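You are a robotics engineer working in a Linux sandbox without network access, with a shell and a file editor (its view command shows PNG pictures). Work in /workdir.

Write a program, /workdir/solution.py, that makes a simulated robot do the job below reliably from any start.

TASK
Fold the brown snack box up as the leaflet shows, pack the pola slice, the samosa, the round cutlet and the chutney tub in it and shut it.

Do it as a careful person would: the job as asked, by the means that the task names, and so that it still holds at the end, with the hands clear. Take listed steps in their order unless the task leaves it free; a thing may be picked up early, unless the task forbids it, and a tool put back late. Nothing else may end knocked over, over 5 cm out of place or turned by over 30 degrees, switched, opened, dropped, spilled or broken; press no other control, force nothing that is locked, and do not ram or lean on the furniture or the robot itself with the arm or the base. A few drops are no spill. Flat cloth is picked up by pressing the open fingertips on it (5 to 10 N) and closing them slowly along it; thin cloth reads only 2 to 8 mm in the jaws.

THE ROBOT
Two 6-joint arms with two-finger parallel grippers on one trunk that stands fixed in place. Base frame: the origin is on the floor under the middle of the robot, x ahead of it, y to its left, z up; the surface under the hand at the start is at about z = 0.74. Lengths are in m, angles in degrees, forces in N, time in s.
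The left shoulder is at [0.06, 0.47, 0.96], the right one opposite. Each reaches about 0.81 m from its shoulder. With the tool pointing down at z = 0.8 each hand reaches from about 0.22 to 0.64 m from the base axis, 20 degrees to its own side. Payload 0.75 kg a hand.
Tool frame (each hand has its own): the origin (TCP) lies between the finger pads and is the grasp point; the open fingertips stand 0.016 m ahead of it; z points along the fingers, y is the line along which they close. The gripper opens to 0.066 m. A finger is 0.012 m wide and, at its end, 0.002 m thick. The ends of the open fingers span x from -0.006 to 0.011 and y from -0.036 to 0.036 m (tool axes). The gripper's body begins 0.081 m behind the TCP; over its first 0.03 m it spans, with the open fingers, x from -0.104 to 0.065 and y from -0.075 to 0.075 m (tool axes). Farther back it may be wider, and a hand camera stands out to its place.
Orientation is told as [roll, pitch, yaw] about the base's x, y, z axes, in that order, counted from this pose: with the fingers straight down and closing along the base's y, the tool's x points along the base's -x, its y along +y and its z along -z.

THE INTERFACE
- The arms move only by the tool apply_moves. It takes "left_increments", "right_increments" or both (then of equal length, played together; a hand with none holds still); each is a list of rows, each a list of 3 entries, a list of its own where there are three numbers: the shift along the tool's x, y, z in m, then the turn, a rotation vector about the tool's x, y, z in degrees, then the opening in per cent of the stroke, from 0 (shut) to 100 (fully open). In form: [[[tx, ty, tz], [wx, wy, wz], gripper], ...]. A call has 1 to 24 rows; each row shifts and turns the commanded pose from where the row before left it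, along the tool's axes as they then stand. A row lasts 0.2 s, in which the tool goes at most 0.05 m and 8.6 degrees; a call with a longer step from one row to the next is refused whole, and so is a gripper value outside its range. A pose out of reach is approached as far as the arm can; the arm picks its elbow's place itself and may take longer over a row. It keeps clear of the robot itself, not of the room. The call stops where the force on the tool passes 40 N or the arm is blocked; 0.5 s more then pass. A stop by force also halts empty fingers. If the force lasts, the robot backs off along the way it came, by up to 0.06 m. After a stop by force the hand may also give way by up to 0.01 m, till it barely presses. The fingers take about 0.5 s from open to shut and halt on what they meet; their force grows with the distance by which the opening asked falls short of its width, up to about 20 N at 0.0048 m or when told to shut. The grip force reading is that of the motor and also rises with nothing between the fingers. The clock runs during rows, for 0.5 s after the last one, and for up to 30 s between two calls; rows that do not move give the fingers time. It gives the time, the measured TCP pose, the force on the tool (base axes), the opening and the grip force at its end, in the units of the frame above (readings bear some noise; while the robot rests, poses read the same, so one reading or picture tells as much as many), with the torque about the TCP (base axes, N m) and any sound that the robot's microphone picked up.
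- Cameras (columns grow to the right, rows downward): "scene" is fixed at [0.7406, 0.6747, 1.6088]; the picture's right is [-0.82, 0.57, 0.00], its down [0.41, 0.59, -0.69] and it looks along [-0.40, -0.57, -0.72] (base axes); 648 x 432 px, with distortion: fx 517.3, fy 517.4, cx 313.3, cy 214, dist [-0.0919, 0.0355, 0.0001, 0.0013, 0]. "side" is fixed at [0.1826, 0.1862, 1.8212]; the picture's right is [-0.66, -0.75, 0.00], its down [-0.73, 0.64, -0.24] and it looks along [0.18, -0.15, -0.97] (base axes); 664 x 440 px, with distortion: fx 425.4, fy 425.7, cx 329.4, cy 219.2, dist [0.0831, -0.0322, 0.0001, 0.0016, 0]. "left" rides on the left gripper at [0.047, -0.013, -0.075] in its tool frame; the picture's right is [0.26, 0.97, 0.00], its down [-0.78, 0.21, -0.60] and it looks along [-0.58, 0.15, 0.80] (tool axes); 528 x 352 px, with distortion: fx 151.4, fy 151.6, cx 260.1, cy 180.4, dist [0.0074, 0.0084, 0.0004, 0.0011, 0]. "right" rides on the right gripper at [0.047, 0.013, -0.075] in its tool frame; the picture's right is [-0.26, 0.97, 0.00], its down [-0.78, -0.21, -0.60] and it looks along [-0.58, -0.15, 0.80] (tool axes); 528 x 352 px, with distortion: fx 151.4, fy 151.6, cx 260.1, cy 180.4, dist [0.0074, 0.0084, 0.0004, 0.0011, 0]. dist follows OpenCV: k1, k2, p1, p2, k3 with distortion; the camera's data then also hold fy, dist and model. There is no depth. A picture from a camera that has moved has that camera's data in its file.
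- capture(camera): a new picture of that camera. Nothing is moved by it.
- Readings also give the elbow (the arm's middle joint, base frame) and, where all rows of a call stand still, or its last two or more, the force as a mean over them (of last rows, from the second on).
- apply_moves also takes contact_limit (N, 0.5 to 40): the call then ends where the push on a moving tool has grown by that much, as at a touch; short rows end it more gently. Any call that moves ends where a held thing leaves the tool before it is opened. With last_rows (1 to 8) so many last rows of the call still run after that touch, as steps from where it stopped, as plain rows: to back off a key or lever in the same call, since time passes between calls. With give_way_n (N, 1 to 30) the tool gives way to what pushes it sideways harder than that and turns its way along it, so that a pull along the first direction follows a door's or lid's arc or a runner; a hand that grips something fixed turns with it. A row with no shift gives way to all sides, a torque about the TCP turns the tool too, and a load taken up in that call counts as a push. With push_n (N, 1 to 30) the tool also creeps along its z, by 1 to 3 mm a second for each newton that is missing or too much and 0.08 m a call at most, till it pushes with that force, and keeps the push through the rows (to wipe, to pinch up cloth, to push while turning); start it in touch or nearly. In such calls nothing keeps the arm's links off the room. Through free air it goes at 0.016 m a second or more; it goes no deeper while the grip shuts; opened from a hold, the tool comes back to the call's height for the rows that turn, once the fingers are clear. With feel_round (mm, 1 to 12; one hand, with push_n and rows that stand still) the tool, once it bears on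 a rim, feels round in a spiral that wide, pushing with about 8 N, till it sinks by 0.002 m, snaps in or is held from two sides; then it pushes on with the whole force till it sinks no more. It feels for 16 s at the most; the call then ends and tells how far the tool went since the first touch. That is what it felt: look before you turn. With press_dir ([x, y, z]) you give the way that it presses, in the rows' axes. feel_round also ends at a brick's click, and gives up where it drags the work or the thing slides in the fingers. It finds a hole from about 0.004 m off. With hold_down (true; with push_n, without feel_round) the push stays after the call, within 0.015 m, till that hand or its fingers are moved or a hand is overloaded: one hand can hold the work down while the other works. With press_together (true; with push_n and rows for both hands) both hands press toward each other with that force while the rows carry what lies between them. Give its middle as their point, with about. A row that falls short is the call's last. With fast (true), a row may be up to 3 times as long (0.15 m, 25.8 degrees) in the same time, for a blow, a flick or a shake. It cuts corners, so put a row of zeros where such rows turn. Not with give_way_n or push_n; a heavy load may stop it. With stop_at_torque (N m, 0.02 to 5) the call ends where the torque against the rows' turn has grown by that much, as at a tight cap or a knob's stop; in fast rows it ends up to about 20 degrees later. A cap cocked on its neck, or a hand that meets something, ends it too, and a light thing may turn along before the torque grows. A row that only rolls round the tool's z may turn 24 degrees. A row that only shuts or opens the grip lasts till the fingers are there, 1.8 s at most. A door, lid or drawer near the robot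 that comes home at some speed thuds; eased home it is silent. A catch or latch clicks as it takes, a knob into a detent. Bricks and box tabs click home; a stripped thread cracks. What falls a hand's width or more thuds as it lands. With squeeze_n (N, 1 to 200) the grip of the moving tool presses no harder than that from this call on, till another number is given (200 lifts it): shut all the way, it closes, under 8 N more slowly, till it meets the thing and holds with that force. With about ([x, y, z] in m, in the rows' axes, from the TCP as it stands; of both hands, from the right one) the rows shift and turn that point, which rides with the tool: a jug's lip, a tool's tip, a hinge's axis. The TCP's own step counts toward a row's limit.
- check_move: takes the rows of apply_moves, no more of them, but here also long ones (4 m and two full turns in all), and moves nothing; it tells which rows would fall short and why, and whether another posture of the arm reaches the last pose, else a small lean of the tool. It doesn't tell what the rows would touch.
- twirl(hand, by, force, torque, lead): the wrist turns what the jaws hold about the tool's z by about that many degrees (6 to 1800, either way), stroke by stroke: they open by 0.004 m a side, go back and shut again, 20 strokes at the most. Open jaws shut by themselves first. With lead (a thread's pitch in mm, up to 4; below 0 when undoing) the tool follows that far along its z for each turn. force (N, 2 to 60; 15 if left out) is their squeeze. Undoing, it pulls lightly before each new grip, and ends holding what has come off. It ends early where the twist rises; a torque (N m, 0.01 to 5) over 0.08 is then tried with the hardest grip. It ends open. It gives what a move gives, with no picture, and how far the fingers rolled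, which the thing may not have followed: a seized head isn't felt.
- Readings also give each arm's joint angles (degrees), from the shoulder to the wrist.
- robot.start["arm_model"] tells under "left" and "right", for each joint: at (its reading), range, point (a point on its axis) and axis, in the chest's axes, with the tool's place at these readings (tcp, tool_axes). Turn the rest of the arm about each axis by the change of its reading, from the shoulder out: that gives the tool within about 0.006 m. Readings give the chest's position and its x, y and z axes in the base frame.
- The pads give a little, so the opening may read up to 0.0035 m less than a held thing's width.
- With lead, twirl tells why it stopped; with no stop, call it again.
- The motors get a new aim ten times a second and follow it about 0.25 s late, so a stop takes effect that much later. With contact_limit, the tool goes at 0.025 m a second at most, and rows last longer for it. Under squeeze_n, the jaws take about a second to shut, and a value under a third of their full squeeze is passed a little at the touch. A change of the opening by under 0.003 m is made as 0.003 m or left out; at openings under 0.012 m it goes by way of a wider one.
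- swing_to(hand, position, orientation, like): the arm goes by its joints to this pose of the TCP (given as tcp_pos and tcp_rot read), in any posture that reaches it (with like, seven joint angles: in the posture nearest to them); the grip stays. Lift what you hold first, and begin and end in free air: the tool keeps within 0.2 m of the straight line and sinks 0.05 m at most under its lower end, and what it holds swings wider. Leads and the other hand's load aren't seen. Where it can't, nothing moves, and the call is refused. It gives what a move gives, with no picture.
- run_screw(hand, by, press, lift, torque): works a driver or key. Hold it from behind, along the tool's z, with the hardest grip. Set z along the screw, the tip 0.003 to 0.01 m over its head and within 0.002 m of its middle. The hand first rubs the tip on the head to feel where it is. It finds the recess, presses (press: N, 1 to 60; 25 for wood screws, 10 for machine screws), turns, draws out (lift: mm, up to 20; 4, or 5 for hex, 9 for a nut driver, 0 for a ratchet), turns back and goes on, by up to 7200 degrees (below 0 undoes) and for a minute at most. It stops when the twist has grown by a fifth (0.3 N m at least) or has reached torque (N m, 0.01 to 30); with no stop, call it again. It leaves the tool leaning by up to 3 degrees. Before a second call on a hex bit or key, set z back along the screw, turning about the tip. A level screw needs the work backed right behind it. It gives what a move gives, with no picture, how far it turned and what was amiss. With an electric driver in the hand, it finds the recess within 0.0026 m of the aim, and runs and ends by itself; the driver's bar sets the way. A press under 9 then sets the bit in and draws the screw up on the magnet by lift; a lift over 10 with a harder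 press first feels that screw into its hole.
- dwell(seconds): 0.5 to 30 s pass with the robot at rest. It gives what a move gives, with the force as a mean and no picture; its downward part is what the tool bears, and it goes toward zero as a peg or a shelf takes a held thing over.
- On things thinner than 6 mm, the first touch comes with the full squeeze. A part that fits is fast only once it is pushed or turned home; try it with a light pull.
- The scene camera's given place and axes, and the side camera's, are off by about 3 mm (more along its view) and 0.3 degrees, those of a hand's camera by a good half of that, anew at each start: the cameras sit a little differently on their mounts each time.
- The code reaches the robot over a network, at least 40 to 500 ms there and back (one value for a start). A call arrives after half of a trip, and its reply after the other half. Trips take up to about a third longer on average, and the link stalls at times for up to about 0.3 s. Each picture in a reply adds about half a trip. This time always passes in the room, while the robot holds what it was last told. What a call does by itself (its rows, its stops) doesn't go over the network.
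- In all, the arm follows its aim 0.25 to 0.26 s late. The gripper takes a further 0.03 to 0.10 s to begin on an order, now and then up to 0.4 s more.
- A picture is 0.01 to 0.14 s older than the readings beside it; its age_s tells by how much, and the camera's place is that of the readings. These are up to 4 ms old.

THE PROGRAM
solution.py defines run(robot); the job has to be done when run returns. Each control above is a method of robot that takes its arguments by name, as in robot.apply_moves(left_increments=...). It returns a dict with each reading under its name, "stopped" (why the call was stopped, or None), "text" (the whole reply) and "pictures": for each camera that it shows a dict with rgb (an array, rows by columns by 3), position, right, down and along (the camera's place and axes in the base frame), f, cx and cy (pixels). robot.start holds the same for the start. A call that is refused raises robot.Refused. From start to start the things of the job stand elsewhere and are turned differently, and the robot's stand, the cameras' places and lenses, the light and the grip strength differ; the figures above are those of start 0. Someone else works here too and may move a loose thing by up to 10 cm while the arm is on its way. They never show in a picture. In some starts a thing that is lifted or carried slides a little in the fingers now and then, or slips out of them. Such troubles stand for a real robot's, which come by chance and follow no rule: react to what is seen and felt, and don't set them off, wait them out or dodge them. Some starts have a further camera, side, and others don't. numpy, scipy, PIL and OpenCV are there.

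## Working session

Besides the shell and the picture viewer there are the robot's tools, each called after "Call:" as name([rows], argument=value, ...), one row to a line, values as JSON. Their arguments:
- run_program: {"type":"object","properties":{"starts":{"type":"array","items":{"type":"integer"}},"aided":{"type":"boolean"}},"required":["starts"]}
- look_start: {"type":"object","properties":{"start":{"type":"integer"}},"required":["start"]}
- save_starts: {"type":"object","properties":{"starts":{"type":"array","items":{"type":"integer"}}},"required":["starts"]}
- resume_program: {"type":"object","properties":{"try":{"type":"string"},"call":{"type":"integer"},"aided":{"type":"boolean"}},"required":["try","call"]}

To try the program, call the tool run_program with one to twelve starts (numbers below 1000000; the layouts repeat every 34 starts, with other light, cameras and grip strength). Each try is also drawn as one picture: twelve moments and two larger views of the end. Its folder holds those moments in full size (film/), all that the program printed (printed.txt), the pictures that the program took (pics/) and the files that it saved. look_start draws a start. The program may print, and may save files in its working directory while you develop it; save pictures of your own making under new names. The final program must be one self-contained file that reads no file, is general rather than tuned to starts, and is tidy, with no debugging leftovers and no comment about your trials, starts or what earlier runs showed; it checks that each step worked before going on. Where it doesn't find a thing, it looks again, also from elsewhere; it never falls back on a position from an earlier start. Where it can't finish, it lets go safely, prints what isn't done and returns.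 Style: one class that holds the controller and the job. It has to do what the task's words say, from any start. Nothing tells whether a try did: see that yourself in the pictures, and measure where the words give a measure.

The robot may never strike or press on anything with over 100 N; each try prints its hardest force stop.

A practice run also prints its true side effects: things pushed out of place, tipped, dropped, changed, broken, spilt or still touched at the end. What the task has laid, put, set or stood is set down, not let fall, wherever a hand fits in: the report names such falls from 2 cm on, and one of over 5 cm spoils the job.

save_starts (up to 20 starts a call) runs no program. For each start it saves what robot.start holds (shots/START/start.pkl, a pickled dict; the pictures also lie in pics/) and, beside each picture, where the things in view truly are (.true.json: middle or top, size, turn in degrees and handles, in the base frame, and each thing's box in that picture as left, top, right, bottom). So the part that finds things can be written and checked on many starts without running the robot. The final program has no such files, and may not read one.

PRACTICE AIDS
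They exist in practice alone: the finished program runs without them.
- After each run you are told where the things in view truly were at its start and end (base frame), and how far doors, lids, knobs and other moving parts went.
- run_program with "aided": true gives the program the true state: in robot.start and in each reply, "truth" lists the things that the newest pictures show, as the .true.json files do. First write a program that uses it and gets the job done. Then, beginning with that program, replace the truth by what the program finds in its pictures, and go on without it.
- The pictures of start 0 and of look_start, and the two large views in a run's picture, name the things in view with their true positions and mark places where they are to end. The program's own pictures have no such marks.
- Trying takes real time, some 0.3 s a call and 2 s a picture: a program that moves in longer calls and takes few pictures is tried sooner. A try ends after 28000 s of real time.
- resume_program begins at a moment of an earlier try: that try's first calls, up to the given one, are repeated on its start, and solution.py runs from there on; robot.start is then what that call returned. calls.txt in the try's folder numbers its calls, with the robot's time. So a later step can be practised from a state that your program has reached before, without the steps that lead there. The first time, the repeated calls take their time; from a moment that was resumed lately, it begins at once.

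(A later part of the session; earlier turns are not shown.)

```bash
cd /workdir; cat src/e_fold.py
```

```text
    # ------------------------------------------------------------ folding flaps that lie on the table

    def bearing(self, hand):
        """How hard the tool reads to press down."""
        return self.reading[hand + '_wrist_force'][2]

    def flap_way(self, name):
        """The place along a crease, the style and the most tilt with which the left hand can rock its flap, or None."""
        back = -np.sign(PANELS[name]['axis'][1]) * (-1 if 'side' in name else 0)
        for most in (42, 37, 32):
            for along in dict.fromkeys((0.0, 0.035 * back, 0.07 * back)):
                crease = crease_frame(self.box, name, along)
                style = crease.hinge[0] > self.table_edge - 0.003 and self.style('left', lambda flip, lean: [
                    tip_at(in_plane(crease, out, up), jaws_across(crease, tilt, flip, lean))
                    for out, up, tilt in ((crease.length - 0.029, 0.06, -3), (crease.length - 0.029, 0, -3),
                                          (0.012, 0.015, most), (-0.003, 0, most))],
                    (0, 10, -10) if along != 0.07 * back else (0, 10, -10, 20, -20, 30, -30))
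                if style:
                    return along, style, most
        return None

    def fold_flap(self, name, goal, least, stage):
        """Rock a flap up and curl it over to the goal, until it stays at the least angle."""
        for count in range(9):
            if count == 0 or self.flap_way(name) is None or (stage == 'blank' and self.box[name] >= 60):
                stage = 'sides' if stage == 'blank' and self.box[name] >= 60 else stage
                self.place_box(stage)
            way = self.flap_way(name)
            if way is None:
                raise Failure(f'the {name} is out of reach')
            crease = crease_frame(self.box, name, way[0])
            out = max(crease.length * np.cos(np.radians(crease.angle)) - 0.029, -0.012)
            self.approach('left', tip_at(in_plane(crease, out, 0.066), jaws_across(crease, 0, *way[1])))
            angle = self.box[name]
            if angle < least:
                self.may_be(name, max(angle - 6, 0), min(angle + 75, 105))
                if angle < 29:
                    self.rock(name, *way, goal)
                elif self.curl(name, way[0], goal):
                    goal = min(goal + 5, 172)
                self.look('left')
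            if self.box[name] >= least:
                return
        raise Failure(f'the {name} does not stay up')

    def unhook(self, pose, tilt, width):
        """Open the jaws about the fingertip that stands on the card, and lift them off."""
        self.follow('left', [dict(pose(tilt + t * (20 - tilt), width + t * (STROKE - width), 12),
                                  opening=width + t * (STROKE - width)) for t in np.linspace(0, 1, 9)[1:]], squeeze_n=200)
        p, _ = self.aimed('left')
        self.follow('left', [dict(load=np.zeros(6)), dict(p=p + 0.01 * Z), dict(p=p + 0.055 * Z)], speed=0.08)
        self.trace('left', 'off')

    def rock(self, name, along, style, most, goal):
        """With one finger pressing at the crease, shut the other on the flap's edge and rock both inward.

        A low flap is held by its edge and follows; a higher one slides into the jaws."""
        hand, (flip, lean), crease = 'left', style, crease_frame(self.box, name, along)
        edge = (in_plane(crease, crease.length, -CARD / 2, crease.angle) - crease.hinge) @ crease.out
        press, least = (30, edge - 0.012) if crease.angle < 12 else (22, 0)

        def pose(tilt, opening, force, inner=-0.002, outward=0.0):
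            point = in_plane(crease, inner, CARD / 2)
            return pressing(tip_at(point, jaws_across(crease, tilt, flip, lean), -flip * opening / 2),
                            point + outward * crease.out, -force * Z)

        wide = min(STROKE, edge + 0.012)
        start = pose(-3, wide, 0, -0.007)
        self.follow(hand, [dict(start, p=start['p'] + 0.006 * Z, opening=wide)], speed=0.08)
        self.settle(hand)
        self.follow(hand, [start, dict(pose(-3, wide, 7, -0.007, 0.02), rows=2), dict(opening=edge + 0.002, rows=3),
                           dict(load=pose(-3, edge, press - 12, -0.003, 0.006)['load'], rows=2)], speed=0.03)
        force = press + np.clip(press - 12 - self.bearing(hand), -14, 8)
        self.trace(hand, f'touch {along} {style} {most} {force:.0f}')
        self.follow(hand, [dict(load=pose(-3, edge, force, -0.003, 0.006)['load'], rows=2),
                           dict(opening=least, rows=3 if least else 6)], squeeze_n=15)
        self.trace(hand, 'pinch')
        most, width = min(most, goal - 25), self.reading[hand + '_opening'] + 0.002
        self.follow(hand, [pose(tilt, width, force + np.interp(tilt, [-3, 15, 42], [0, 3, -6]))
                           for tilt in np.linspace(-3, most, 8)[1:]] + [dict(rows=3)], rate=40)
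        self.trace(hand, 'rock')
        self.unhook(pose, most, self.reading[hand + '_opening'] + 0.002)

    def curl(self, name, along, goal):
        """With one finger standing well inside a raised flap, lift and push it over with the other.

        Returns whether the jaws could get as far as the goal from the flap's present angle."""
        hand, crease = 'left', crease_frame(self.box, name, along)

        def pose(flip, lean, tilt, opening, force=0.0, grip=0.0):
            return dict(pressing(tip_at(point, jaws_across(crease, tilt, flip, lean), -flip * opening / 2), point,
                                 -force * Z), opening=opening - grip)

        for most in (33, 28, 23, 18):
            inset, way = curl_plan(crease.length, crease.angle, most, goal)
            point = in_plane(crease, -inset, CARD / 2)
            style = self.style(hand, lambda *style: [pose(*style, way[0, 1], STROKE), pose(*style, *way[len(way) // 2, 1:]),
                                                     pose(*style, *way[-1, 1:])])
            if style:
                break
        else:
            raise Failure(f'the {name} is out of reach')
        start = pose(*style, way[0, 1], STROKE)
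        self.travel(hand, start['p'] + 0.006 * Z, start['R'], STROKE, 0.08)
        self.settle(hand)
        self.follow(hand, [start, dict(pose(*style, way[0, 1], STROKE, 16), rows=3)], speed=0.03)
        force = 23 + np.clip(19 - self.bearing(hand), -10, 8)
        self.trace(hand, f'anchor {inset * 1000:.0f} {style} {most} {force:.0f}')
        self.follow(hand, [dict(pose(*style, way[0, 1], STROKE, force), rows=2)])
        for part in np.array_split(way, min(4, len(way))):
            self.follow(hand, [pose(*style, tilt, width, force, np.interp(fold, [50, 90], [0.004, 0.0025]))
                               for fold, tilt, width in part], rate=25, squeeze_n=11 if part[-1, 0] < 75 else 16)
            force += 0.8 * ((20 if part[-1, 0] < 105 else 16) - self.bearing(hand))
            self.trace(hand, f'curl {I(part[-1] * [1, 1, 1000])} {force:.0f}')
        self.follow(hand, [dict(rows=14)])
        self.unhook(lambda *where: pose(*style, *where), *way[-1, 1:])
        return way[-1, 0] > goal - 1

    # ------------------------------------------------------------ ears and front wall

    def turn_ear(self, name, goal):
        """Take an ear by its faces and turn it about its upright crease to this angle and back."""
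        hand, side = 'left', PANELS[name]['parent']

        def grip(fold, flip, lean, depth=0.0, force=0.0):
            crease = crease_frame(dict(self.box, **{side: 87}) if self.box[name] < 45 else self.box, name)
            down = -crease.axis * np.sign(crease.axis[2])
            across = turn(crease.axis, fold) @ crease.up
            along = turn(across, lean) @ down
            R = np.array([np.cross(flip * across, along), flip * across, along]).T
            return pressing(tip_at(in_plane(crease, 0.045, 0, fold) + depth * down, R), crease.hinge, force * down)

        style = self.style(hand, lambda *style: [grip(fold, *style) for fold in np.linspace(self.box[name], goal, 5)],
                           (0, 6, -6, 12, -12))
        if style is None:
            raise Failure(f'the {name} is out of reach')
        self.may_be(name, self.box[name] - 21, self.box[name] + 9)
        self.approach(hand, grip(self.box[name], *style, -0.045), 0.04)
        angle = self.box[name]
        self.may_be(name, angle - 6, 111)
        self.follow(hand, [grip(angle, *style, -0.035), grip(angle, *style), dict(opening=0, rows=4)], speed=0.08,
                    squeeze_n=200)
        self.trace(hand, f'grip {style}')
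        if self.reading[hand + '_opening'] > 0.001:
            self.follow(hand, [grip(fold, *style, 0, 4) for fold in np.linspace(angle, goal, 2 + int((goal - angle) / 8))]
                        + [dict(rows=15)], rate=45)
            self.trace(hand, f'ear {goal:.0f}')
            self.follow(hand, [grip(fold, *style, 0, 4) for fold in np.linspace(goal, goal * 0.6, 7)[1:]], rate=45)
        self.let_go(hand, 0.03, 0.05)
        self.follow(hand, [dict(opening=STROKE, rows=3)])
        self.look(hand)

    def hold_down(self, hand, y, force):
        """Press on the base with both fingers, leaning away from the other hand, and stay there."""
        def pose(flip, lean, up=0.0):
            return tip_at(self.at(0, y, CARD + up), jaws_across(crease_frame(self.box, 'near side'), 0, flip, lean))

        style = next(style for style in ((1, 32), (1, -32), (-1, 32), (-1, -32))
                     if pose(*style)['R'][2, 0] > 0 and (pose(*style)['R'][1, 2] < 0) == (hand == 'left'))
        self.approach(hand, pose(*style, 0.07), 0.04)
        self.follow(hand, [pose(*style, 0.01)], speed=0.1)
        self.follow(hand, [pose(*style), dict(pressing(pose(*style), self.at(0, y, CARD), -force * Z), rows=3)], speed=0.04)
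        self.trace(hand, 'hold')

    def lift_off(self, hand):
        p, R = self.aimed(hand)
        self.follow(hand, [dict(load=np.zeros(6), rows=2), dict(p=p - 0.03 * R[:, 2]), dict(p=p - 0.09 * R[:, 2])],
                    speed=0.1)

    def lift_front(self):
        """Take the raised flange by its faces and pull the front wall upright with it."""
        def grip(share, flip, lean, out=0.026, force=0.0):
            crease, box = crease_frame(self.box, 'front'), self.box
            wall = np.interp(share, [0, 1], [box['front'], 88])
            flange = np.interp(share, [0, 0.5], [box['front'] + box['top'] + box['inner'], 90])
            point = in_plane(crease, 0.053 - 0.005 * share, 0, wall) + out * turn(crease.axis, flange) @ crease.out
            return pressing(tip_at(point, jaws_across(crease, flange - 90, flip, lean)), point,
                            force * turn(crease.axis, wall) @ crease.up)

        hand = 'right'
        style = self.style(hand, lambda *style: [grip(0, *style, 0.07), grip(0, *style), grip(1, *style)])
        if style is None:
            raise Failure('the front wall is out of reach')
        self.approach(hand, grip(0, *style, 0.07), 0.045)
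        self.unsure['front'] = [dict(front=wall, top=0, inner=inner) for wall in range(0, 61, 4) for inner in range(10, 71, 10)]
        self.follow(hand, [grip(0, *style, 0.06), grip(0, *style), dict(opening=0, rows=4)], speed=0.08, squeeze_n=200)
        self.trace(hand, f'grip {style}')
        for part in np.array_split(np.linspace(0, 1, 13)[1:], 3):
            self.follow(hand, [grip(t, *style, force=5 - 2 * t) for t in part], speed=0.06)
            self.trace(hand, f'lift {part[-1]:.2f}')
        self.follow(hand, [dict(rows=5), grip(0.75, *style), grip(0.5, *style)], speed=0.06)
        self.let_go(hand, STROKE, 0.05)
        self.trace(hand, 'off')
        self.look(hand)

    def crease_top(self):
        """Clamp the narrow top of the raised front wall and bend the crease below it."""
        def grip(share, out, flip, lean, opening=CARD):
            crease, wall = crease_frame(self.box, 'front'), self.box['front']
            way = np.interp(share, [0, 1], [wall + 16, 105])
            point = in_plane(crease, 0.048, 0, wall + share * (8 - wall)) + out * turn(crease.axis, way) @ crease.out
            return tip_at(point, jaws_across(crease, way - 90, flip, lean), flip * min(opening - CARD, 0.04) / 2)

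        hand = 'right'
        style = self.style(hand, lambda *style: [grip(0, 0.065, *style, STROKE), grip(0, 0, *style), grip(1, 0, *style)])
        if style is None:
            raise Failure('the front wall is out of reach')
        self.approach(hand, grip(0, 0.065, *style, STROKE))
        self.unsure['front'] = [dict(front=wall, top=top, inner=inner) for wall in range(12, 53, 4)
                                for top, inner in ((0, 25), (0, 40), (48, 5), (48, 20), (48, 35), (48, 50))]
        self.follow(hand, [grip(0, -0.001, *style, STROKE)], speed=0.08)
        self.settle(hand)
        self.trace(hand, f'around {style}')
        self.follow(hand, [dict(grip(0, -0.001, *style, opening), opening=opening)
                           for opening in np.linspace(0.043, CARD, 7)] + [dict(opening=0, rows=3)], squeeze_n=200)
        self.trace(hand, 'clamp')
        for part in np.array_split(np.linspace(0, 1, 13)[1:], 3):
            self.follow(hand, [grip(t, 0.002 * t - 0.001, *style) for t in part], speed=0.05)
            self.trace(hand, f'lower {part[-1]:.2f}')
        self.follow(hand, [dict(rows=12), grip(0.5, 0.001, *style)], speed=0.05)
        self.let_go(hand, STROKE, 0.065)
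        self.trace(hand, 'off')
        self.look(hand)

    def roll_front(self):
        """Stand the front wall up with one finger, roll its flange over the ears with the other and click it home."""
        def astride(wall, height, tilt, opening, push, press, flip, lean, off=0.0):
            """The outer fingertip on the wall at this height, the inner one pressing down."""
            crease = crease_frame(self.box, 'front')
            point = in_plane(crease, height, -CARD / 2, wall) + off * crease.out
            R = jaws_across(crease, tilt, flip, lean)
            pose = tip_at(point, R, flip * opening / 2)
            load = pressing(pose, point, push * turn(crease.axis, wall) @ crease.up)['load']
            return dict(pose, load=load + pressing(pose, point - flip * opening * R[:, 1], -press * Z)['load'],
                        opening=opening, rows=3)

        def first(*style, up=0.0):
            wall = self.box['front']
            pose = astride(wall, 0.034, 0, STROKE, 0, 0, *style, 0.008 + 0.02 * np.cos(np.radians(wall)))
            return dict(pose, p=pose['p'] + up * Z)

        hand = 'right'
        way = [(70, 0.036, 0, STROKE, 2, 0), (91, 0.036, -10, STROKE, 4, 0), (91, 0.038, -30, STROKE, 4, 0),
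               (91, 0.038, -30, 0.046, 4, 0), (91, 0.036, -15, 0.042, 4, 2), (91, 0.034, 0, 0.036, 4, 3),
               (91, 0.026, 0, 0.03, 4, 3), (91, 0.018, 0, 0.026, 3, 1), (91, 0.018, 0, 0.016, 3, 2),
               (91, 0.018, 0, 0.011, 2, 3)]
        style = self.style(hand, lambda *style: [first(*style, up=0.06), first(*style)] + [astride(*stop, *style) for stop in way])
        if style is None:
            raise Failure('the front wall is out of reach')
        self.approach(hand, first(*style, up=0.06))
        self.unsure['front'] = [dict(front=wall, top=top, inner=inner) for wall in range(20, 90, 5)
                                for top, inner in ((45, 45), (55, 55), (65, 45))] + [LOCKED]
        self.follow(hand, [first(*style, up=0.045), first(*style)], speed=0.08)
        self.settle(hand)
        clicks = self.clicks
        for stop in way:
            self.follow(hand, [astride(*stop, *style)], speed=0.05)
            self.trace(hand, f'roll {stop}')
        self.follow(hand, [dict(opening=0, rows=6)], squeeze_n=14)
        self.trace(hand, 'shut')
        for force in (12, 20, 27, 33, 39):
            if self.clicks > clicks or self.bearing(hand) > 30:
                break
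            self.follow(hand, [dict(load=np.r_[-force * Z, 0, 0, 0], rows=4)])
            self.trace(hand, f'drag {force}')
        self.follow(hand, [dict(load=np.zeros(6), rows=2)])
        self.let_go(hand, 0.03, 0.075)
        self.trace(hand, 'off')
        if self.clicks > clicks:
            self.box.update(LOCKED)
        self.look(hand)
```

```bash
cd /workdir; cat src/d_control.py
```

```text
# ---------------------------------------------------------------- the job

OTHER = dict(left='right', right='left')
PARKED = dict(left=np.array([0.3, 0.6, 1.0]), right=np.array([0.3, -0.45, 1.0]))
SET = 0.575             # the share of a fold that a crease keeps
LOCKED = dict({name: 89.6 for name in CREASES if 'side' in name or 'front' in name}, top=78.5, inner=100.5)
LID_FOLDS = ([dict(back=back, lid=-2) for back in range(20, 50, 3)] + [dict(back=87, lid=lid) for lid in range(45, 94, 3)]
             + [dict(back=back, lid=lid) for back in range(40, 85, 5) for lid in range(5, 65, 5)])
SPOTS = [(0.039, 0.041), (0.028, 0.03), (-0.041, 0.041), (0.041, -0.04), (-0.04, -0.04), (-0.05, 0.03), (0.03, -0.05),
         (-0.05, -0.05), (0, 0.045), (0.045, 0), (0, -0.045), (-0.045, 0), (0, 0)]

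# For each stage: the least x of the box's middle, how far that must be from the table's edge, the range of its
# y, and points of the box with the hand that works there and how far from its shoulder they may be.
STAGES = {
    'blank': (0.35, 0.05, (0.0, 0.24), [('left', 0.0965, 0, 0.55)]),
    'sides': (0.4, 0.105, (0.0, 0.28), [('left', 0.0965, -0.145, 0.575)]),
    'front': (0.365, 0.06, (0.0, 0.2), [('right', 0, -0.1, 0.56), ('left', 0, 0.04, 0.58)]),
    'lid': (0.387, 0.1, (0.05, 0.2), [('left', 0.11, 0.25, 0.54), ('right', 0, -0.01, 0.66)]),
    'packing': (0.375, 0.06, (0.02, 0.2), [('right', 0.04, 0.04, 0.665), ('left', 0, 0.02, 0.6)]),
}


class Failure(Exception):
    """A step that could not be done."""


class BoxPacker:
    PARTS = dict(left=slice(BOX_SIZE, BOX_SIZE + 18), right=slice(BOX_SIZE + 18, BOX_SIZE + 36),
                 scene=slice(BOX_SIZE + 36, BOX_SIZE + 42), side=slice(BOX_SIZE + 42, BOX_SIZE + 48))

    def __init__(self, robot):
        self.robot = robot
        self.arms = {hand: make_arm(robot.start, hand) for hand in HANDS}
        self.fixed = {name: np.zeros(6) for name in ('scene', 'side') if name in robot.start['pictures']}
        self.doubt = np.diag(np.r_[np.zeros(BOX_SIZE), ARM_DOUBT, ARM_DOUBT, ([0.004] * 3 + [0.005] * 3) * 2] ** 2)
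        self.box = self.table_edge = self.room = None
        self.unsure = {}            # crease -> the folds that it may have by now
        self.packed = {}            # food -> its outline in the box's frame
        self.clicks = 0
        self.note(robot.start)
        for arm in self.arms.values():
            arm.aim = arm.q

    # ------------------------------------------------------------ moving

    def note(self, reply):
        self.reading = reply
        self.clicks += sum(line.count('click') for line in reply['text'].splitlines() if line.startswith('heard'))
        for hand, arm in self.arms.items():
            arm.q, _ = inverse(arm, np.array(reply[hand + '_tcp_pos']), from_rpy(reply[hand + '_tcp_rot']),
                               np.radians(reply[hand + '_joint angles'])[JOINTS])

    def pose(self, hand):
        """Where the tool is."""
        return true_pose(self.arms[hand], self.arms[hand].q)

    def aimed(self, hand):
        """Where the tool was last sent."""
        return true_pose(self.arms[hand], self.arms[hand].aim)

    def sync(self, hand):
        """Make the robot's commanded pose known again; the hand must be in free air."""
        arm = self.arms[hand]
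        p, R, _, _ = forward(arm, arm.q - give(arm, arm.q, np.zeros(6)))
        angles = Rotation.from_matrix(R @ DOWN).as_euler('xyz', degrees=True)
        self.note(self.robot.swing_to(hand=hand, position=p.tolist(), orientation=angles.tolist(),
                                      like=self.reading[hand + '_joint angles']))
        arm.command, arm.aim, arm.heading, arm.trim, arm.load = (p, R), arm.q, np.zeros(6), np.zeros(6), np.zeros(6)
        arm.adrift = False

    def rows_to(self, hand, q, opening, load):
        """Rows that bring the joints to q, with their friction and their give made up for."""
        arm = self.arms[hand]
        arm.heading = np.clip(arm.heading + (q - arm.aim) / np.radians(0.06), -1, 1)
        arm.aim, arm.opening, arm.load = q, opening, load
        p, R, _, _ = forward(arm, q - give(arm, q, load) + LAG * arm.heading + arm.trim)
        here, facing = arm.command
        twist = rotvec(facing.T @ R)
        count = int(max(np.linalg.norm(p - here) / 0.048, np.degrees(np.linalg.norm(twist)) / 8.4)) + 1
        arm.command = p, R
        return [[((facing @ spin(twist * i / count)).T @ (p - here) / count).tolist(),
                 np.degrees(twist / count).tolist(), float(np.clip(100 * opening / STROKE, 0, 100))]
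                for i in range(count)]

    def play(self, hand, rows, **options):
        for first in range(0, len(rows), 24):
            self.note(self.robot.apply_moves(**{hand + '_increments': rows[first:first + 24]}, **options))
            if self.reading['stopped'] or 'out of reach' in self.reading['text']:
                self.drop_commands()
                raise Failure(f'the {hand} arm was stopped')

    def drop_commands(self):
        """After a stop the robot goes on from where the tools are."""
        for hand, arm in self.arms.items():
            arm.command, arm.adrift, arm.opening = forward(arm, arm.q)[:2], True, self.reading[hand + '_opening']
            arm.aim, arm.heading, arm.trim, arm.load = arm.q, np.zeros(6), np.zeros(6), np.zeros(6)

    def path_rows(self, hand, stops, speed=0.15, rate=35):
        """Rows along straight lines through stops: dicts of p, R, opening and load, each kept if left out."""
        arm, rows = self.arms[hand], []
        before = dict(vars(arm))
        for stop in stops:
            (here, facing), load = self.aimed(hand), arm.load
            p, R = stop.get('p', here), stop.get('R', facing)
            twist = rotvec(R @ facing.T)
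            count = int(max(np.linalg.norm(p - here) / speed, np.degrees(np.linalg.norm(twist)) / rate) / 0.2) + 1
            count = max(count, stop.get('rows', 1))
            for t in np.arange(1, count + 1) / count:
                q, miss = joints_for(arm, here + t * (p - here), spin(t * twist) @ facing, arm.aim)
                if miss > 0.004:
                    vars(arm).update(before)
                    raise Failure(f'the {hand} arm cannot reach {np.round(p, 3)}')
                rows += self.rows_to(hand, q, stop.get('opening', arm.opening),
                                     load + t * (stop.get('load', load) - load))
        return rows

    def follow(self, hand, stops, speed=0.15, rate=35, **options):
        self.play(hand, self.path_rows(hand, stops, speed, rate), **options)

    def headroom(self, p, least):
        """The height at which a tool over p is clear of the card and of all else that lies on the table."""
        if self.box is None:
            return TABLE + least
        card = card_points(self.box)
        off = np.maximum(np.linalg.norm(card[:, :2] - p[:2], axis=1) - 0.08, 0)
        return max(TABLE + least, (card[:, 2] - off).max() + 0.033)

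    def above(self, hand, p, R, least):
        """The point over p that has headroom, drawn toward the shoulder as far as the reach demands."""
        arm = self.arms[hand]
        high = np.r_[p[:2], max(p[2], self.headroom(p, least))]
        for _ in range(12):
            if high[0] < 0.3 or posture(arm, high, R, 12) is not None:
                break
            high = high + 0.005 * unit((arm.points[1] - high) * [1, 1, 0])
        return high

    def travel(self, hand, p, R, opening=None, least=0.085, level=False):
        """Go to a pose by the joints, over the top of everything; level keeps a load flat."""
        arm = self.arms[hand]
        goal = posture(arm, self.above(hand, p, R, least), R, 8)
        if goal is None:
            raise Failure(f'the {hand} arm cannot reach {np.round(p, 3)}')
        if not self.arms[OTHER[hand]].load.any() and abs(p[1]) < 0.4:
            self.park(OTHER[hand])
        here, facing = self.aimed(hand)
        rows = self.path_rows(hand, [dict(p=self.above(hand, here, facing, least), load=np.zeros(6))])
        if arm.adrift:
            self.play(hand, rows)
            self.sync(hand)
            rows = []
        start = arm.aim
        count = int(np.degrees(abs(goal - start) / [4.5, 5, 6, 7, 7, 8]).max()) + 1
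        for t in np.arange(1, count + 1) / count:
            q = start + t * (goal - start)
            point, axes = true_pose(arm, q)
            point[2] = max(point[2], self.headroom(point, least))
            upright = spin(np.cross(axes @ unit(facing[2] + t * (R[2] - facing[2])), Z)) @ axes
            for wish in [upright] * level + [axes]:
                raised, miss = joints_for(arm, point, wish, q)
                if miss < 0.01:
                    q = raised
                    break
            rows += self.rows_to(hand, q, arm.opening if opening is None else opening, np.zeros(6))
        self.play(hand, rows)
        if np.linalg.norm(self.aimed(hand)[0] - p) > 0.001:
            self.follow(hand, [dict(p=p, R=R)])

    def park(self, hand):
        """Take a hand out of the other one's way and out of the cameras' sight of the box."""
        if np.linalg.norm(self.pose(hand)[0] - PARKED[hand]) > 0.03:
            self.travel(hand, PARKED[hand], DOWN, STROKE, 0.12)

    def settle(self, hand, within=0.0012, tries=4):
        """In free air, work off what the joints still miss of their aim."""
        arm = self.arms[hand]
        for _ in range(tries):
            miss = arm.aim - arm.q
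            if np.linalg.norm(self.pose(hand)[0] - self.aimed(hand)[0]) < within and abs(miss).max() < 0.008:
                break
            off = abs(miss) > np.radians(0.06)
            onward = off & (miss * arm.heading > 0)
            arm.trim = arm.trim + miss * np.where(onward, 1, 0.3 * off)
            arm.heading = np.where(off & ~onward, np.sign(miss), arm.heading)
            self.play(hand, self.rows_to(hand, arm.aim, arm.opening, arm.load))

    def style(self, hand, poses, leans=(0, 10, -10, 20, -20, 30, -30)):
        """The way round and the lean in which the arm goes most easily through poses(flip, lean), or None."""
        arm, costs = self.arms[hand], {}
        for lean in leans:
            if costs and abs(lean) > min(costs.values()):
                break
            for flip in (1, -1):
                path = poses(flip, lean)
                joints = track(arm, path)
                if joints is not None:
                    q = np.degrees(joints)
                    low = min((pose['p'] + HAND @ pose['R'].T)[:, 2].min() for pose in path) - TABLE
                    costs[flip, lean] = (abs(lean) + 2 * max(0, 35 - q[:, 2].min()) + 2 * max(0, 22 - abs(q[:, 4]).min())
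                                         + 500 * max(0, 0.04 - low) + 0.03 * abs(q[0, 5] - np.degrees(arm.aim[5]))
                                         + 0.02 * abs(q[:, 5]).max())
        return min(costs, key=costs.get, default=None)

    def let_go(self, hand, opening, rise=0.03):
        """Ease the grip, stop pressing, open the jaws and draw back along the fingers."""
        eased = min(opening, max(self.reading[hand + '_opening'] + 0.005, 0.012))
        p, R = self.aimed(hand)
        self.follow(hand, [dict(opening=eased, rows=3), dict(load=np.zeros(6)), dict(p=p - 0.004 * R[:, 2]),
                           dict(opening=opening, rows=2), dict(p=p - rise * R[:, 2])], speed=0.08, squeeze_n=200)

    def withdraw(self):
        """Let go of whatever the hands hold or press, and park them."""
        for hand in HANDS:
            for _ in range(3):
                try:
                    if np.linalg.norm(self.pose(hand)[0] - PARKED[hand]) > 0.03:
                        self.let_go(hand, min(STROKE, self.reading[hand + '_opening'] + 0.012), 0.025)
                        self.arms[hand].laden = False
                        self.park(hand)
                    break
                except (Failure, self.robot.Refused):
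                    self.drop_commands()

    # ------------------------------------------------------------ looking

    def view(self, camera, picture=None):
        """A picture from where its camera is believed to be, and how that place follows from the errors."""
        picture = picture or self.robot.capture(camera=camera)['pictures'][camera]
        follows = np.zeros((6, len(self.doubt)))
        if camera in self.fixed:
            view = make_view(picture)
            follows[:, self.PARTS[camera]] = np.eye(6)
            return dict(moved_view(view, view['position'], self.fixed[camera]), follows=follows)
        arm = self.arms[camera]
        view = make_view(picture, arm.mount, self.reading[camera + '_opening'], arm.laden)
        q, _ = inverse(arm, *view['tool'], arm.q)
        p, R = true_pose(arm, q)
        lever = R @ (arm.mount[0] + arm.error[12:15])
        stand, mount = np.eye(6), np.kron(np.eye(2), R)
        stand[:3, 3:], mount[:3, 3:] = -cross_matrix(p - arm.points[1]), cross_matrix(lever) @ R
        follows[:, self.PARTS[camera]] = np.hstack([forward(arm, q + arm.error[:6])[2], stand, mount])
        return dict(view, position=p + lever, axes=arm.mount[1] @ (R @ spin(arm.error[15:])).T, tool=(p, R),
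                    follows=follows)

    def fit(self, views, box, shift, twist, reaches, unsure=()):
        """One fit of the box, from a guess that may be off by shift (m) and twist (degrees)."""
        creases = [(4 if name in self.unsure else 1.2) * (abs(box[name]) > 0.5 and name not in unsure) for name in CREASES]
        loose = np.r_[shift, shift, 0, 0, 0, np.radians([twist] + creases), np.zeros(len(self.doubt) - BOX_SIZE)]
        doubt = self.doubt + np.diag(loose ** 2)
        follows = np.vstack([np.eye(BOX_SIZE, len(doubt))] + [view['follows'] for view in views])
        jitter = np.concatenate([[1e-6] * BOX_SIZE] + [[0.0002] * 3 + [0.0003] * 3 if view['tool'] is None
                                                       else [0.0007] * 3 + [0.003] * 3 for view in views])
        prior = follows @ doubt @ follows.T + np.diag(jitter ** 2)
        state, posterior, support = fit_box(box, views, prior, reaches, unsure)
        gain = np.linalg.solve(prior, follows @ doubt).T
        change = gain @ state
        found, visible = np.sum(list(support.values()), 0)
        seen = [moved_view(view, pivot(view), motion) for view, motion in zip(views, state[BOX_SIZE:].reshape(-1, 6))]
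        return SimpleNamespace(box=moved_box(box, change), change=change, support=support, views=seen, found=found,
                               doubt=doubt - gain @ (prior - posterior) @ gain.T, share=found / max(visible, 60))

    def accept(self, fit):
        self.box, self.doubt = fit.box, (fit.doubt + fit.doubt.T) / 2
        self.doubt[6:BOX_SIZE] = self.doubt[:, 6:BOX_SIZE] = 0
        for hand, arm in self.arms.items():
            arm.error = arm.error + fit.change[self.PARTS[hand]]
        for name in self.fixed:
            self.fixed[name] = self.fixed[name] + fit.change[self.PARTS[name]]

    def look(self, *cameras, lost=False):
        """Find the box anew and measure the creases that have been worked on; returns how far it had moved."""
        views, before = [self.view(camera) for camera in cameras], self.box
        fit = self.fit(views, before, 0.006, 2, (16, 12, 8, 5, 3, 3), self.unsure)
        if lost or fit.share < 0.6:
            views += [self.view(camera) for camera in self.fixed if camera not in cameras]
            guesses = [before] + [search_box(some, before, before['p'] - 0.15, before['p'] + 0.15,
                                             yaw_of(before['R']) + np.arange(-40, 41, 4))
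                                  for some in (views, views[-len(self.fixed):])]
            fit = max((self.fit(views, guess, 0.012, 4, (20, 16, 12, 8, 5, 3, 3), self.unsure) for guess in guesses),
                      key=lambda fit: fit.share)
        self.check(fit)
        if fit.share < 0.45:
            raise Failure('the box is not to be made out')
        if self.unsure:
            box = dict(fit.box)
            for name in sorted(self.unsure, key=CREASES.index):
                box.update(max(self.unsure[name], key=lambda folds: fold_score(fit.views, dict(box, **folds), name)))
            fit = self.fit(views, box, 0.004, 1.5, (5, 3, 3))
        self.accept(fit)
        self.unsure = {}
        return np.linalg.norm(self.box['p'] - before['p']) + 0.1 * np.linalg.norm(rotvec(self.box['R'] @ before['R'].T))

    def may_be(self, name, low, high, step=3):
        """Have the next look measure a crease between these angles."""
        self.unsure[name] = [{name: angle} for angle in np.arange(low, high + 1, step)]

    def approach(self, hand, pose, opening=STROKE):
        """Hover at a pose and look from there; what was planned holds only if the box is still about where it was."""
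        self.travel(hand, pose['p'], pose['R'], opening)
        if self.look(hand) > 0.025:
            raise Failure('the box has moved')

    def view_from(self, hand, point, height, yaw=0, roll=0):
        """Go over a point to look at it, with the tool leaning and drawn toward the shoulder as far as it must."""
        outward = unit((point - self.arms[hand].points[1]) * [1, 1, 0])
        heading = turn(outward, roll) @ turn(Z, np.degrees(np.arctan2(outward[1], outward[0])) + yaw) @ DOWN
        for lean, short in [(lean, 0) for lean in (0, 10, 20, 30)] + [(35, 0.02 * n) for n in range(12)]:
            R = turn(np.cross(outward, Z), lean) @ heading
            p = point - short * outward - height * R[:, 2]
            p[2] = max(p[2], self.headroom(p, 0.085))
            if posture(self.arms[hand], p, R, 25) is not None:
                break
        self.travel(hand, p, R, STROKE)

    def at(self, *point):
        """A point of the box's frame (m, z from the table) in the base frame."""
        return self.box['p'] + self.box['R'] @ (np.array(point) - CARD / 2 * Z)

    # ------------------------------------------------------------ the work place

    def survey(self):
        """Find the blank, learn from it how the arms truly stand, and map the table."""
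        for hand in HANDS:
            self.sync(hand)
            self.park(hand)
        views = [self.view(camera) for camera in self.fixed]
        self.find_blank(views)
        for hand, middle in (('right', -0.13), ('left', 0.02)):
            for height, yaw, roll in ((0.16, 0, 0), (0.12, -65, 15), (0.12, 60, -15), (0.1, -25, -5)):
                self.view_from(hand, self.at(0, middle, 0), height, yaw, roll)
                picture, doubt = self.robot.capture(camera=hand)['pictures'][hand], self.doubt
                self.accept(self.fit([self.view(hand, picture)], self.box, 0, 0, (25, 25, 25, 16, 16, 12, 8, 5, 3)))
                self.doubt = doubt
                fit = self.fit([self.view(hand, picture)], self.box, 0, 0, (8, 5, 3, 3))
                self.check(fit)
                if fit.share < 0.4:
                    raise Failure('the blank is not to be made out')
                self.accept(fit)
                views += fit.views
        self.table_edge, self.room = map_table(views, self.box)

    def find_blank(self, views):
        for _ in range(2):
            guess = search_box(views, flat_box(0, 0, 0), (0.2, -0.3), (0.75, 0.5), range(-180, 180, 4))
            fit = self.fit(views, guess, 0.01, 3, (8, 8, 5, 3, 3))
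            self.check(fit)
            if fit.share > 0.5:
                return self.accept(fit)
            self.view_from('left', np.array([0.4, 0.15, TABLE]), 0.28)
            views = [self.view(camera) for camera in ('left', *self.fixed)]
        raise Failure('the blank is not to be seen')

    def place_box(self, stage):
        """Slide the box, unless it already lies well, to where the hands reach the points of a stage of the work."""
        nearest, support, span, reaches = STAGES[stage]
        outline = (card_points(self.box)[::4] - self.box['p']) @ self.box['R']
        flat = max(self.box['near side'], self.box['far side']) < 60

        def cost(places, yaw):
            points, R = places[:, None] + outline @ turn(Z, yaw).T, turn(Z, yaw)[:2, :2]
            crowded = 0.02 - self.room(points) - np.minimum(points[..., 2] - TABLE, 0.02) * (points[..., 1] < places[:, 1:2])
            terms = [10 * crowded.max(1), 3 * (nearest - places[:, 0]), 5 * (self.table_edge + support - places[:, 0]),
                     span[0] - places[:, 1], places[:, 1] - span[1]]
            terms += [np.linalg.norm(places[:, :2] + R @ [x, y] - self.arms[hand].points[1, :2], axis=1) - most
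                      for hand, x, y, most in reaches]
            return np.maximum(terms, 0).sum(0)

        for _ in range(4):
            here, yaw = self.box['p'], yaw_of(self.box['R'])
            places = np.array([(x, y, here[2]) for x in np.arange(0.3, 0.56, 0.005) for y in np.arange(-0.06, 0.36, 0.005)])
            costs = cost(places, yaw * flat)
            snug = np.max([cost(places + step, yaw * flat) for step in (0.01 * X, -0.01 * X, 0.012 * Y, -0.012 * Y)], 0)
            best = np.argmin(costs + 0.3 * snug + 0.01 * np.linalg.norm(places - here, axis=1))
            if (flat or abs(yaw) < 7) and cost(here[None], yaw)[0] < costs[best] + (0.06 if flat else 0.015):
                return
            self.trace('left', f'place {stage} {I(places[best][:2] * 1000)} {costs[best]:.3f} now {cost(here[None], yaw)[0]:.3f}')
            (self.drag_blank if flat else self.shift_box)(places[best])

    def drag_blank(self, place):
        """Wipe the flat blank toward a place with the fingertips, which it follows by a little over half."""
        def pose(share, flip, lean, up=0.0, force=0.0):
            point = self.at(0, y, CARD + up) + (share / 0.6 - 1 / 3) * shift
            return pressing(tip_at(point, jaws_across(crease_frame(self.box, 'back'), 0, flip, lean)), point, -force * Z)

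        shift = (place - self.box['p']) * min(1, 0.11 / np.linalg.norm(place - self.box['p']))
        for y in (0.03, 0.12, 0.22):
            style = self.style('left', lambda *style: [pose(0, *style, 0.07), pose(0, *style), pose(1, *style)], (0, 15, -15))
            if style:
                break
        else:
            raise Failure('the blank is out of reach')
        self.approach('left', pose(0, *style, 0.07))
        self.follow('left', [pose(0, *style, 0.008)], speed=0.08)
        self.follow('left', [pose(0, *style), dict(pose(0, *style, force=11), rows=3), pose(1, *style, force=11)], speed=0.05)
        self.lift_off('left')
        self.box['p'] = self.box['p'] + shift
        self.look('left', lost=True)

    def shift_box(self, place):
        """Take a standing wall by its faces and slide the box to another place, square to the table."""
        def grip(share, flip, lean, height=0.022):
            box = dict(self.box, p=self.box['p'] + share * (place - self.box['p']),
                       R=turn(Z, (1 - share) * yaw_of(self.box['R'])))
            crease = crease_frame(box, name, along)
            out = -0.003 if name == 'front' else 0.008 / np.tan(np.radians(box[name]))
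            return tip_at(in_plane(crease, out, height), jaws_across(crease, 0, flip, lean))

        for hand, name, along in (('left', 'near side', 0), ('left', 'far side', 0), ('left', 'far side', -0.06),
                                  ('left', 'near side', 0.06), ('right', 'front', 0), ('right', 'near side', -0.05)):
            style = self.box[name] >= 60 and self.style(hand, lambda *style: [
                grip(0, *style, 0.07), grip(0, *style), grip(0.5, *style), grip(1, *style), grip(1, *style, 0.07)],
                (0, 10, -10, 20, -20))
            if style:
                break
        else:
            raise Failure('no wall of the box is within reach')
        self.approach(hand, grip(0, *style, 0.07), 0.05)
        self.follow(hand, [grip(0, *style, 0.055), grip(0, *style), dict(opening=0, rows=4)], speed=0.08, squeeze_n=12)
        self.trace(hand, f'grip {name} {along} {style}')
        if self.reading[hand + '_opening'] > 0.001:
            self.follow(hand, [grip(share, *style) for share in (0.25, 0.5, 0.75, 1)] + [dict(rows=2)], speed=0.08, rate=15)
            self.box.update(p=place, R=np.eye(3))
        self.let_go(hand, 0.04, 0.05)
        self.look(hand)
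```

```bash
cd /workdir; cat src/f_lid.py src/h_job.py; cat ob.sh o.sh
```

```text
    # ------------------------------------------------------------ back wall and lid

    def raise_lid(self, goal=94):
        """Take the near wing by its faces and pull the back wall and the lid up with it."""
        def grip(back, flip, lean, height=0.02, pull=0.0):
            box = dict(self.box, back=back, lid=0)
            point = in_plane(crease_frame(box, 'near wing', -0.01), 0.003, height)
            R = turn(box['R'][:, 0], 0.55 * back + lean) @ jaws_across(
                crease_frame(dict(box, back=0), 'near wing'), 0, flip, 0)
            return pressing(tip_at(point, R), point, pull * panel_frames(box)['lid'][0][:, 1])

        hand, way = 'left', np.linspace(self.box['back'], goal, 13)
        style = self.style(hand, lambda *style: [grip(way[0], *style, 0.065)] + [grip(back, *style) for back in way[::4]],
                           (0, 8, -8))
        if style is None:
            raise Failure('the lid is out of reach')
        self.approach(hand, grip(way[0], *style, 0.065), 0.05)
        self.unsure['back'] = [dict(back=back, lid=-2) for back in np.arange(0, 60, 1.5)]
        self.follow(hand, [grip(way[0], *style, 0.05), grip(way[0], *style), dict(opening=0, rows=7)], speed=0.08, squeeze_n=7)
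        self.trace(hand, f'grip {style}')
        self.follow(hand, [grip(back, *style, pull=1.0) for back in way[1:]] + [dict(rows=14)], speed=0.08)
        self.trace(hand, 'raised')
        self.follow(hand, [grip(back, *style) for back in np.linspace(goal, 42, 7)[1:]], speed=0.08)
        self.let_go(hand, 0.05, 0.055)
        self.trace(hand, 'off')
        self.lift_off('right')
        self.look(hand, 'scene')

    def stop_box(self, hand, name, look):
        """Stand the fingers on the table against the front or back wall, so that the box cannot slide."""
        def pose(flip, lean, off=0.0, up=0.0, force=0.0):
            crease = crease_frame(self.box, name)
            R = turn(crease.axis, -28) @ jaws_across(crease_frame(self.box, 'near side'), lean, flip, 0)
            point = in_plane(crease, 0.0105 + off, up - CARD / 2)
            return pressing(tip_at(point, R), point, -force * Z)

        style = self.style(hand, lambda *style: [pose(*style, 0.015, 0.07), pose(*style)], (0,))
        if style is None:
            raise Failure(f'the {name} wall is out of reach')
        if look:
            self.approach(hand, pose(*style, 0.015, 0.07), 0.06)
        else:
            self.travel(hand, pose(*style, 0.015, 0.07)['p'], pose(*style)['R'], 0.06)
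        self.follow(hand, [pose(*style, 0.012, 0.02)], speed=0.08)
        self.follow(hand, [pose(*style, 0, 0.005)], speed=0.04)
        self.settle(hand)
        self.follow(hand, [pose(*style), dict(pose(*style, force=12), rows=3)], speed=0.04)
        self.trace(hand, 'stop')

    def push_lid(self, goal=68):
        """Push the lid over from behind with the left hand, while the right one keeps the box from sliding."""
        def pose(back, lid, flip, lean, off=0.0, force=0.0):
            R, t = panel_frames(dict(self.box, back=back, lid=lid))['lid']
            tool = turn(self.box['R'][:, 0], -25) @ jaws_across(crease_frame(self.box, 'near side'), lean, flip, 0)
            end = t + R @ [0, 0.345, -CARD / 2]
            behind = np.clip((105 - back - lid) / 40, 0, 1)
            point = ((1 - behind) * (t + R @ [0, 0.25, -CARD / 2 - 0.003])
                     + behind * (end + 0.03 * tool[:, 2] + 0.014 * np.cross(self.box['R'][:, 0], tool[:, 2])))
            point = point + off * self.box['R'][:, 1]
            return pressing(dict(p=point - tool @ [0.003, 0, 0.016], R=tool), point, force * R[:, 2])

        if self.box['lid'] < 40:
            self.stop_box('right', 'front', True)
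        back, lid = self.box['back'], self.box['lid']
        rising = ([(angle, lid) for angle in np.linspace(back, 90, 7)]
                  + [(90, angle) for angle in np.linspace(lid, max(lid, 28), 5)[1:]])
        sinking = [(90, angle) for angle in np.linspace(rising[-1][1], goal, 7)[1:]]
        style = self.style('left', lambda *style: [pose(back, lid, *style, 0.025)]
                           + [pose(*fold, *style) for fold in (rising + sinking)[1::3]], (0,))
        if style is None:
            raise Failure('the lid is out of reach')
        start = pose(back, lid, *style, 0.025)
        self.travel('left', start['p'], start['R'], 0.06)
        self.unsure['back'] = LID_FOLDS
        self.follow('left', [pose(*fold, *style, force=1) for fold in rising], speed=0.06)
        self.trace('left', 'risen')
        if self.arms['right'].load.any():
            self.lift_off('right')
            self.follow('right', [dict(p=self.aimed('right')[0] - 0.1 * self.box['R'][:, 1])])
        self.follow('left', [pose(*fold, *style, force=1) for fold in sinking], speed=0.06)
        self.trace('left', 'pushed')
        self.box.update(back=90, lid=goal - 4)

    def tuck_in(self):
        """Take the lid over from the left hand, curl its tuck in behind the front wall and press it shut."""
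        def astride(total, tuck, flip, lean, off=0.0, push=0.0):
            """One fingertip on the lid near its end and the other on the tuck's outer face."""
            frames = panel_frames(dict(self.box, back=85.5, lid=total - 85.5, tuck=tuck))
            (R, t), (R_tuck, t_tuck), crease = frames['lid'], frames['tuck'], crease_frame(self.box, 'front')
            inner = t + R @ [0, 0.316, -CARD / 2 - off]
            outer = t_tuck + R_tuck @ [0, np.interp(total, [163, 170], [0.368, 0.362]), -CARD / 2 - off]
            span = outer - inner
            tool = jaws_across(crease, np.degrees(np.arctan2(span[2], span @ crease.out)), flip, lean)
            return dict(pressing(tip_at((inner + outer) / 2, tool), outer, 0.7 * (off == 0) * R[:, 2] - push * R[:, 1]),
                        opening=np.linalg.norm(span))

        def press(total, tilt, force, flip, lean):
            R, t = panel_frames(dict(self.box, back=86.5, lid=total - 86.5))['lid']
            point, tool = t + R @ [0, 0.316, -CARD / 2], jaws_across(crease_frame(self.box, 'front'), tilt, flip, lean)
            return dict(pressing(tip_at(point, tool, -flip * 0.027), point, -force * Z), opening=0.054, rows=3)

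        hand, total, tuck = 'right', self.box['back'] + self.box['lid'], self.box['tuck']
        style = self.style(hand, lambda *style: [astride(total, tuck, *style, 0.02), astride(161, 103, *style),
                                                 astride(171, 100, *style), press(180, 0, 0, *style)])
        if style is None:
            raise Failure('the tuck is out of reach')
        over = astride(total, tuck, *style, 0.03)
        self.unsure = {}
        self.may_be('lid', 50, 77, 1.5)
        self.approach(hand, dict(over, p=over['p'] + 0.03 * crease_frame(self.box, 'front').out))
        total, tuck = self.box['back'] + self.box['lid'], self.box['tuck']
        self.unsure['back'] = LID_FOLDS
        self.follow(hand, [astride(total, tuck, *style, 0.012)], speed=0.06)
        self.settle(hand)
        self.follow(hand, [astride(angle, tuck, *style) for angle in np.linspace(total, 158, 4)], speed=0.04)
        self.trace(hand, 'astride')
        p, R = self.aimed('left')
        self.follow('left', [dict(p=p - 0.03 * R[:, 2], load=np.zeros(6)),
                             dict(p=p - 0.03 * R[:, 2] + 0.1 * self.box['R'][:, 1])])
        self.stop_box('left', 'back', False)
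        self.follow(hand, [astride(158 + 3 * t, tuck + t * (104 - tuck), *style, push=3 * t)
                           for t in np.linspace(0, 1, 7)[1:]] + [dict(rows=2)], speed=0.03, rate=20)
        self.trace(hand, 'tuck')
        for total in (165, 168, 171):
            self.follow(hand, [astride(total, 104 - 0.5 * (total - 161), *style, push=3)], speed=0.03)
            self.trace(hand, f'down {total}')
        for stop in ((172, -25, 1), (174, -10, 2), (178, 0, 3), (181, 0, 4)):
            self.follow(hand, [press(*stop, *style)], speed=0.03)
            self.trace(hand, f'press {stop}')
        self.follow(hand, [dict(rows=10)])
        self.lift_off('left')
        self.lift_off(hand)
        self.box.update(back=87, lid=93, tuck=87)

    # ------------------------------------------------------------ the steps

    def raise_sides(self):
        for name, stage in (('far side', 'blank'), ('near side', 'sides')):
            if self.box[name] < 82:
                self.fold_flap(name, 164, 82, stage)

    def turn_ears(self):
        for name, goal, least in (('far front ear', 154, 78), ('near front ear', 154, 78),
                                  ('far back ear', 163, 83), ('near back ear', 163, 83)):
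            if self.box[name] < least:
                self.place_box('sides')
                self.turn_ear(name, goal)
            if self.box[name] < least:
                raise Failure(f'the {name} does not stay in')

    def crease_flange(self):
        self.fold_flap('inner', 112, 52, 'sides')

    def close_front(self):
        if self.box['front'] < 84:
            self.place_box('front')
            self.hold_down('left', 0.04, 25)
            if self.box['front'] < 22:
                self.lift_front()
            if self.box['front'] >= 22 and self.box['top'] < 30:
                self.crease_top()
            if self.box['top'] >= 30:
                self.roll_front()
            self.lift_off('left')
        if self.box['front'] < 84:
            raise Failure('the front wall is not locked')

    def fold_lid_flaps(self):
        for name, goal, least in (('near wing', 160, 88), ('far wing', 160, 88), ('tuck', 98, 47)):
            if self.box[name] < least:
                self.fold_flap(name, goal, least, 'lid')

    def raise_back(self):
        if self.box['back'] < 20:
            self.place_box('lid')
            self.hold_down('right', -0.01, 18)
            self.raise_lid()
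        if self.box['back'] < 20:
            raise Failure('the back wall does not stay up')

    def shut_lid(self):
        if self.box['back'] + self.box['lid'] < 175:
            self.push_lid()
            self.tuck_in()
            self.park('left')
            self.view_from('right', self.at(0, -0.06, 0), 0.2)
            self.look('right', *self.fixed)
        if self.box['back'] + self.box['lid'] < 175:
            raise Failure('the lid does not stay shut')

    def recover(self):
        """After a mishap, clear the hands and see how things stand."""
        self.withdraw()
        if self.room is not None:
            self.view_from('left', self.at(0, 0, 0), 0.2)
            self.look('left', *self.fixed)

    def steps(self):
        return ([('finding the blank', self.survey), ('raising the sides', self.raise_sides),
                 ('turning the ears in', self.turn_ears), ('creasing the front wall', self.crease_flange),
                 ('locking the front wall', self.close_front), ('folding the lid\'s flaps', self.fold_lid_flaps),
                 ('raising the back wall', self.raise_back)]
                + [(f'packing the {name}', functools.partial(self.pack, name)) for name in FOODS]
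                + [('shutting the lid', self.shut_lid)])

    def attempt(self, step, tries=5):
        """Do a step, again after each mishap; returns the last trouble, or None once it has worked."""
        trouble = None
        for _ in range(tries):
            try:
                if trouble:
                    self.recover()
                step()
                return None
            except (Failure, self.robot.Refused) as failure:
                trouble = failure
                self.trace('left', f'TROUBLE {failure}')
                if not isinstance(failure, Failure):
                    self.drop_commands()
        return trouble

    def work(self):
        steps = self.steps()
        while steps and (trouble := self.attempt(steps[0][1])) is None:
            steps.pop(0)
        self.withdraw()
        if steps:
            print(f'Stopped because {trouble}. Not done: {", ".join(what for what, _ in steps)}.')
        else:
            print('The box is folded, packed and shut.')


def run(robot):
    BoxPacker(robot).work()
#!/bin/bash
# usage: ob.sh N [keep-regex] [from] [max lines]
for r in $(ls -d runs/* | tail -$1); do echo "#### $r"; sed -n "/${3:-.}/,\$p" $r/out.txt | grep -E "==|TROUBLE|BADFIT|!!|~~|GAVE|DONE|dump|Error|${2:-zzz}" | cut -c1-150 | head -${4:-60}; tail -3 $r/printed.txt; done
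#!/bin/bash
r=$(ls -d runs/* | tail -1); cat $r/out.txt | cut -c1-${1:-330}
```

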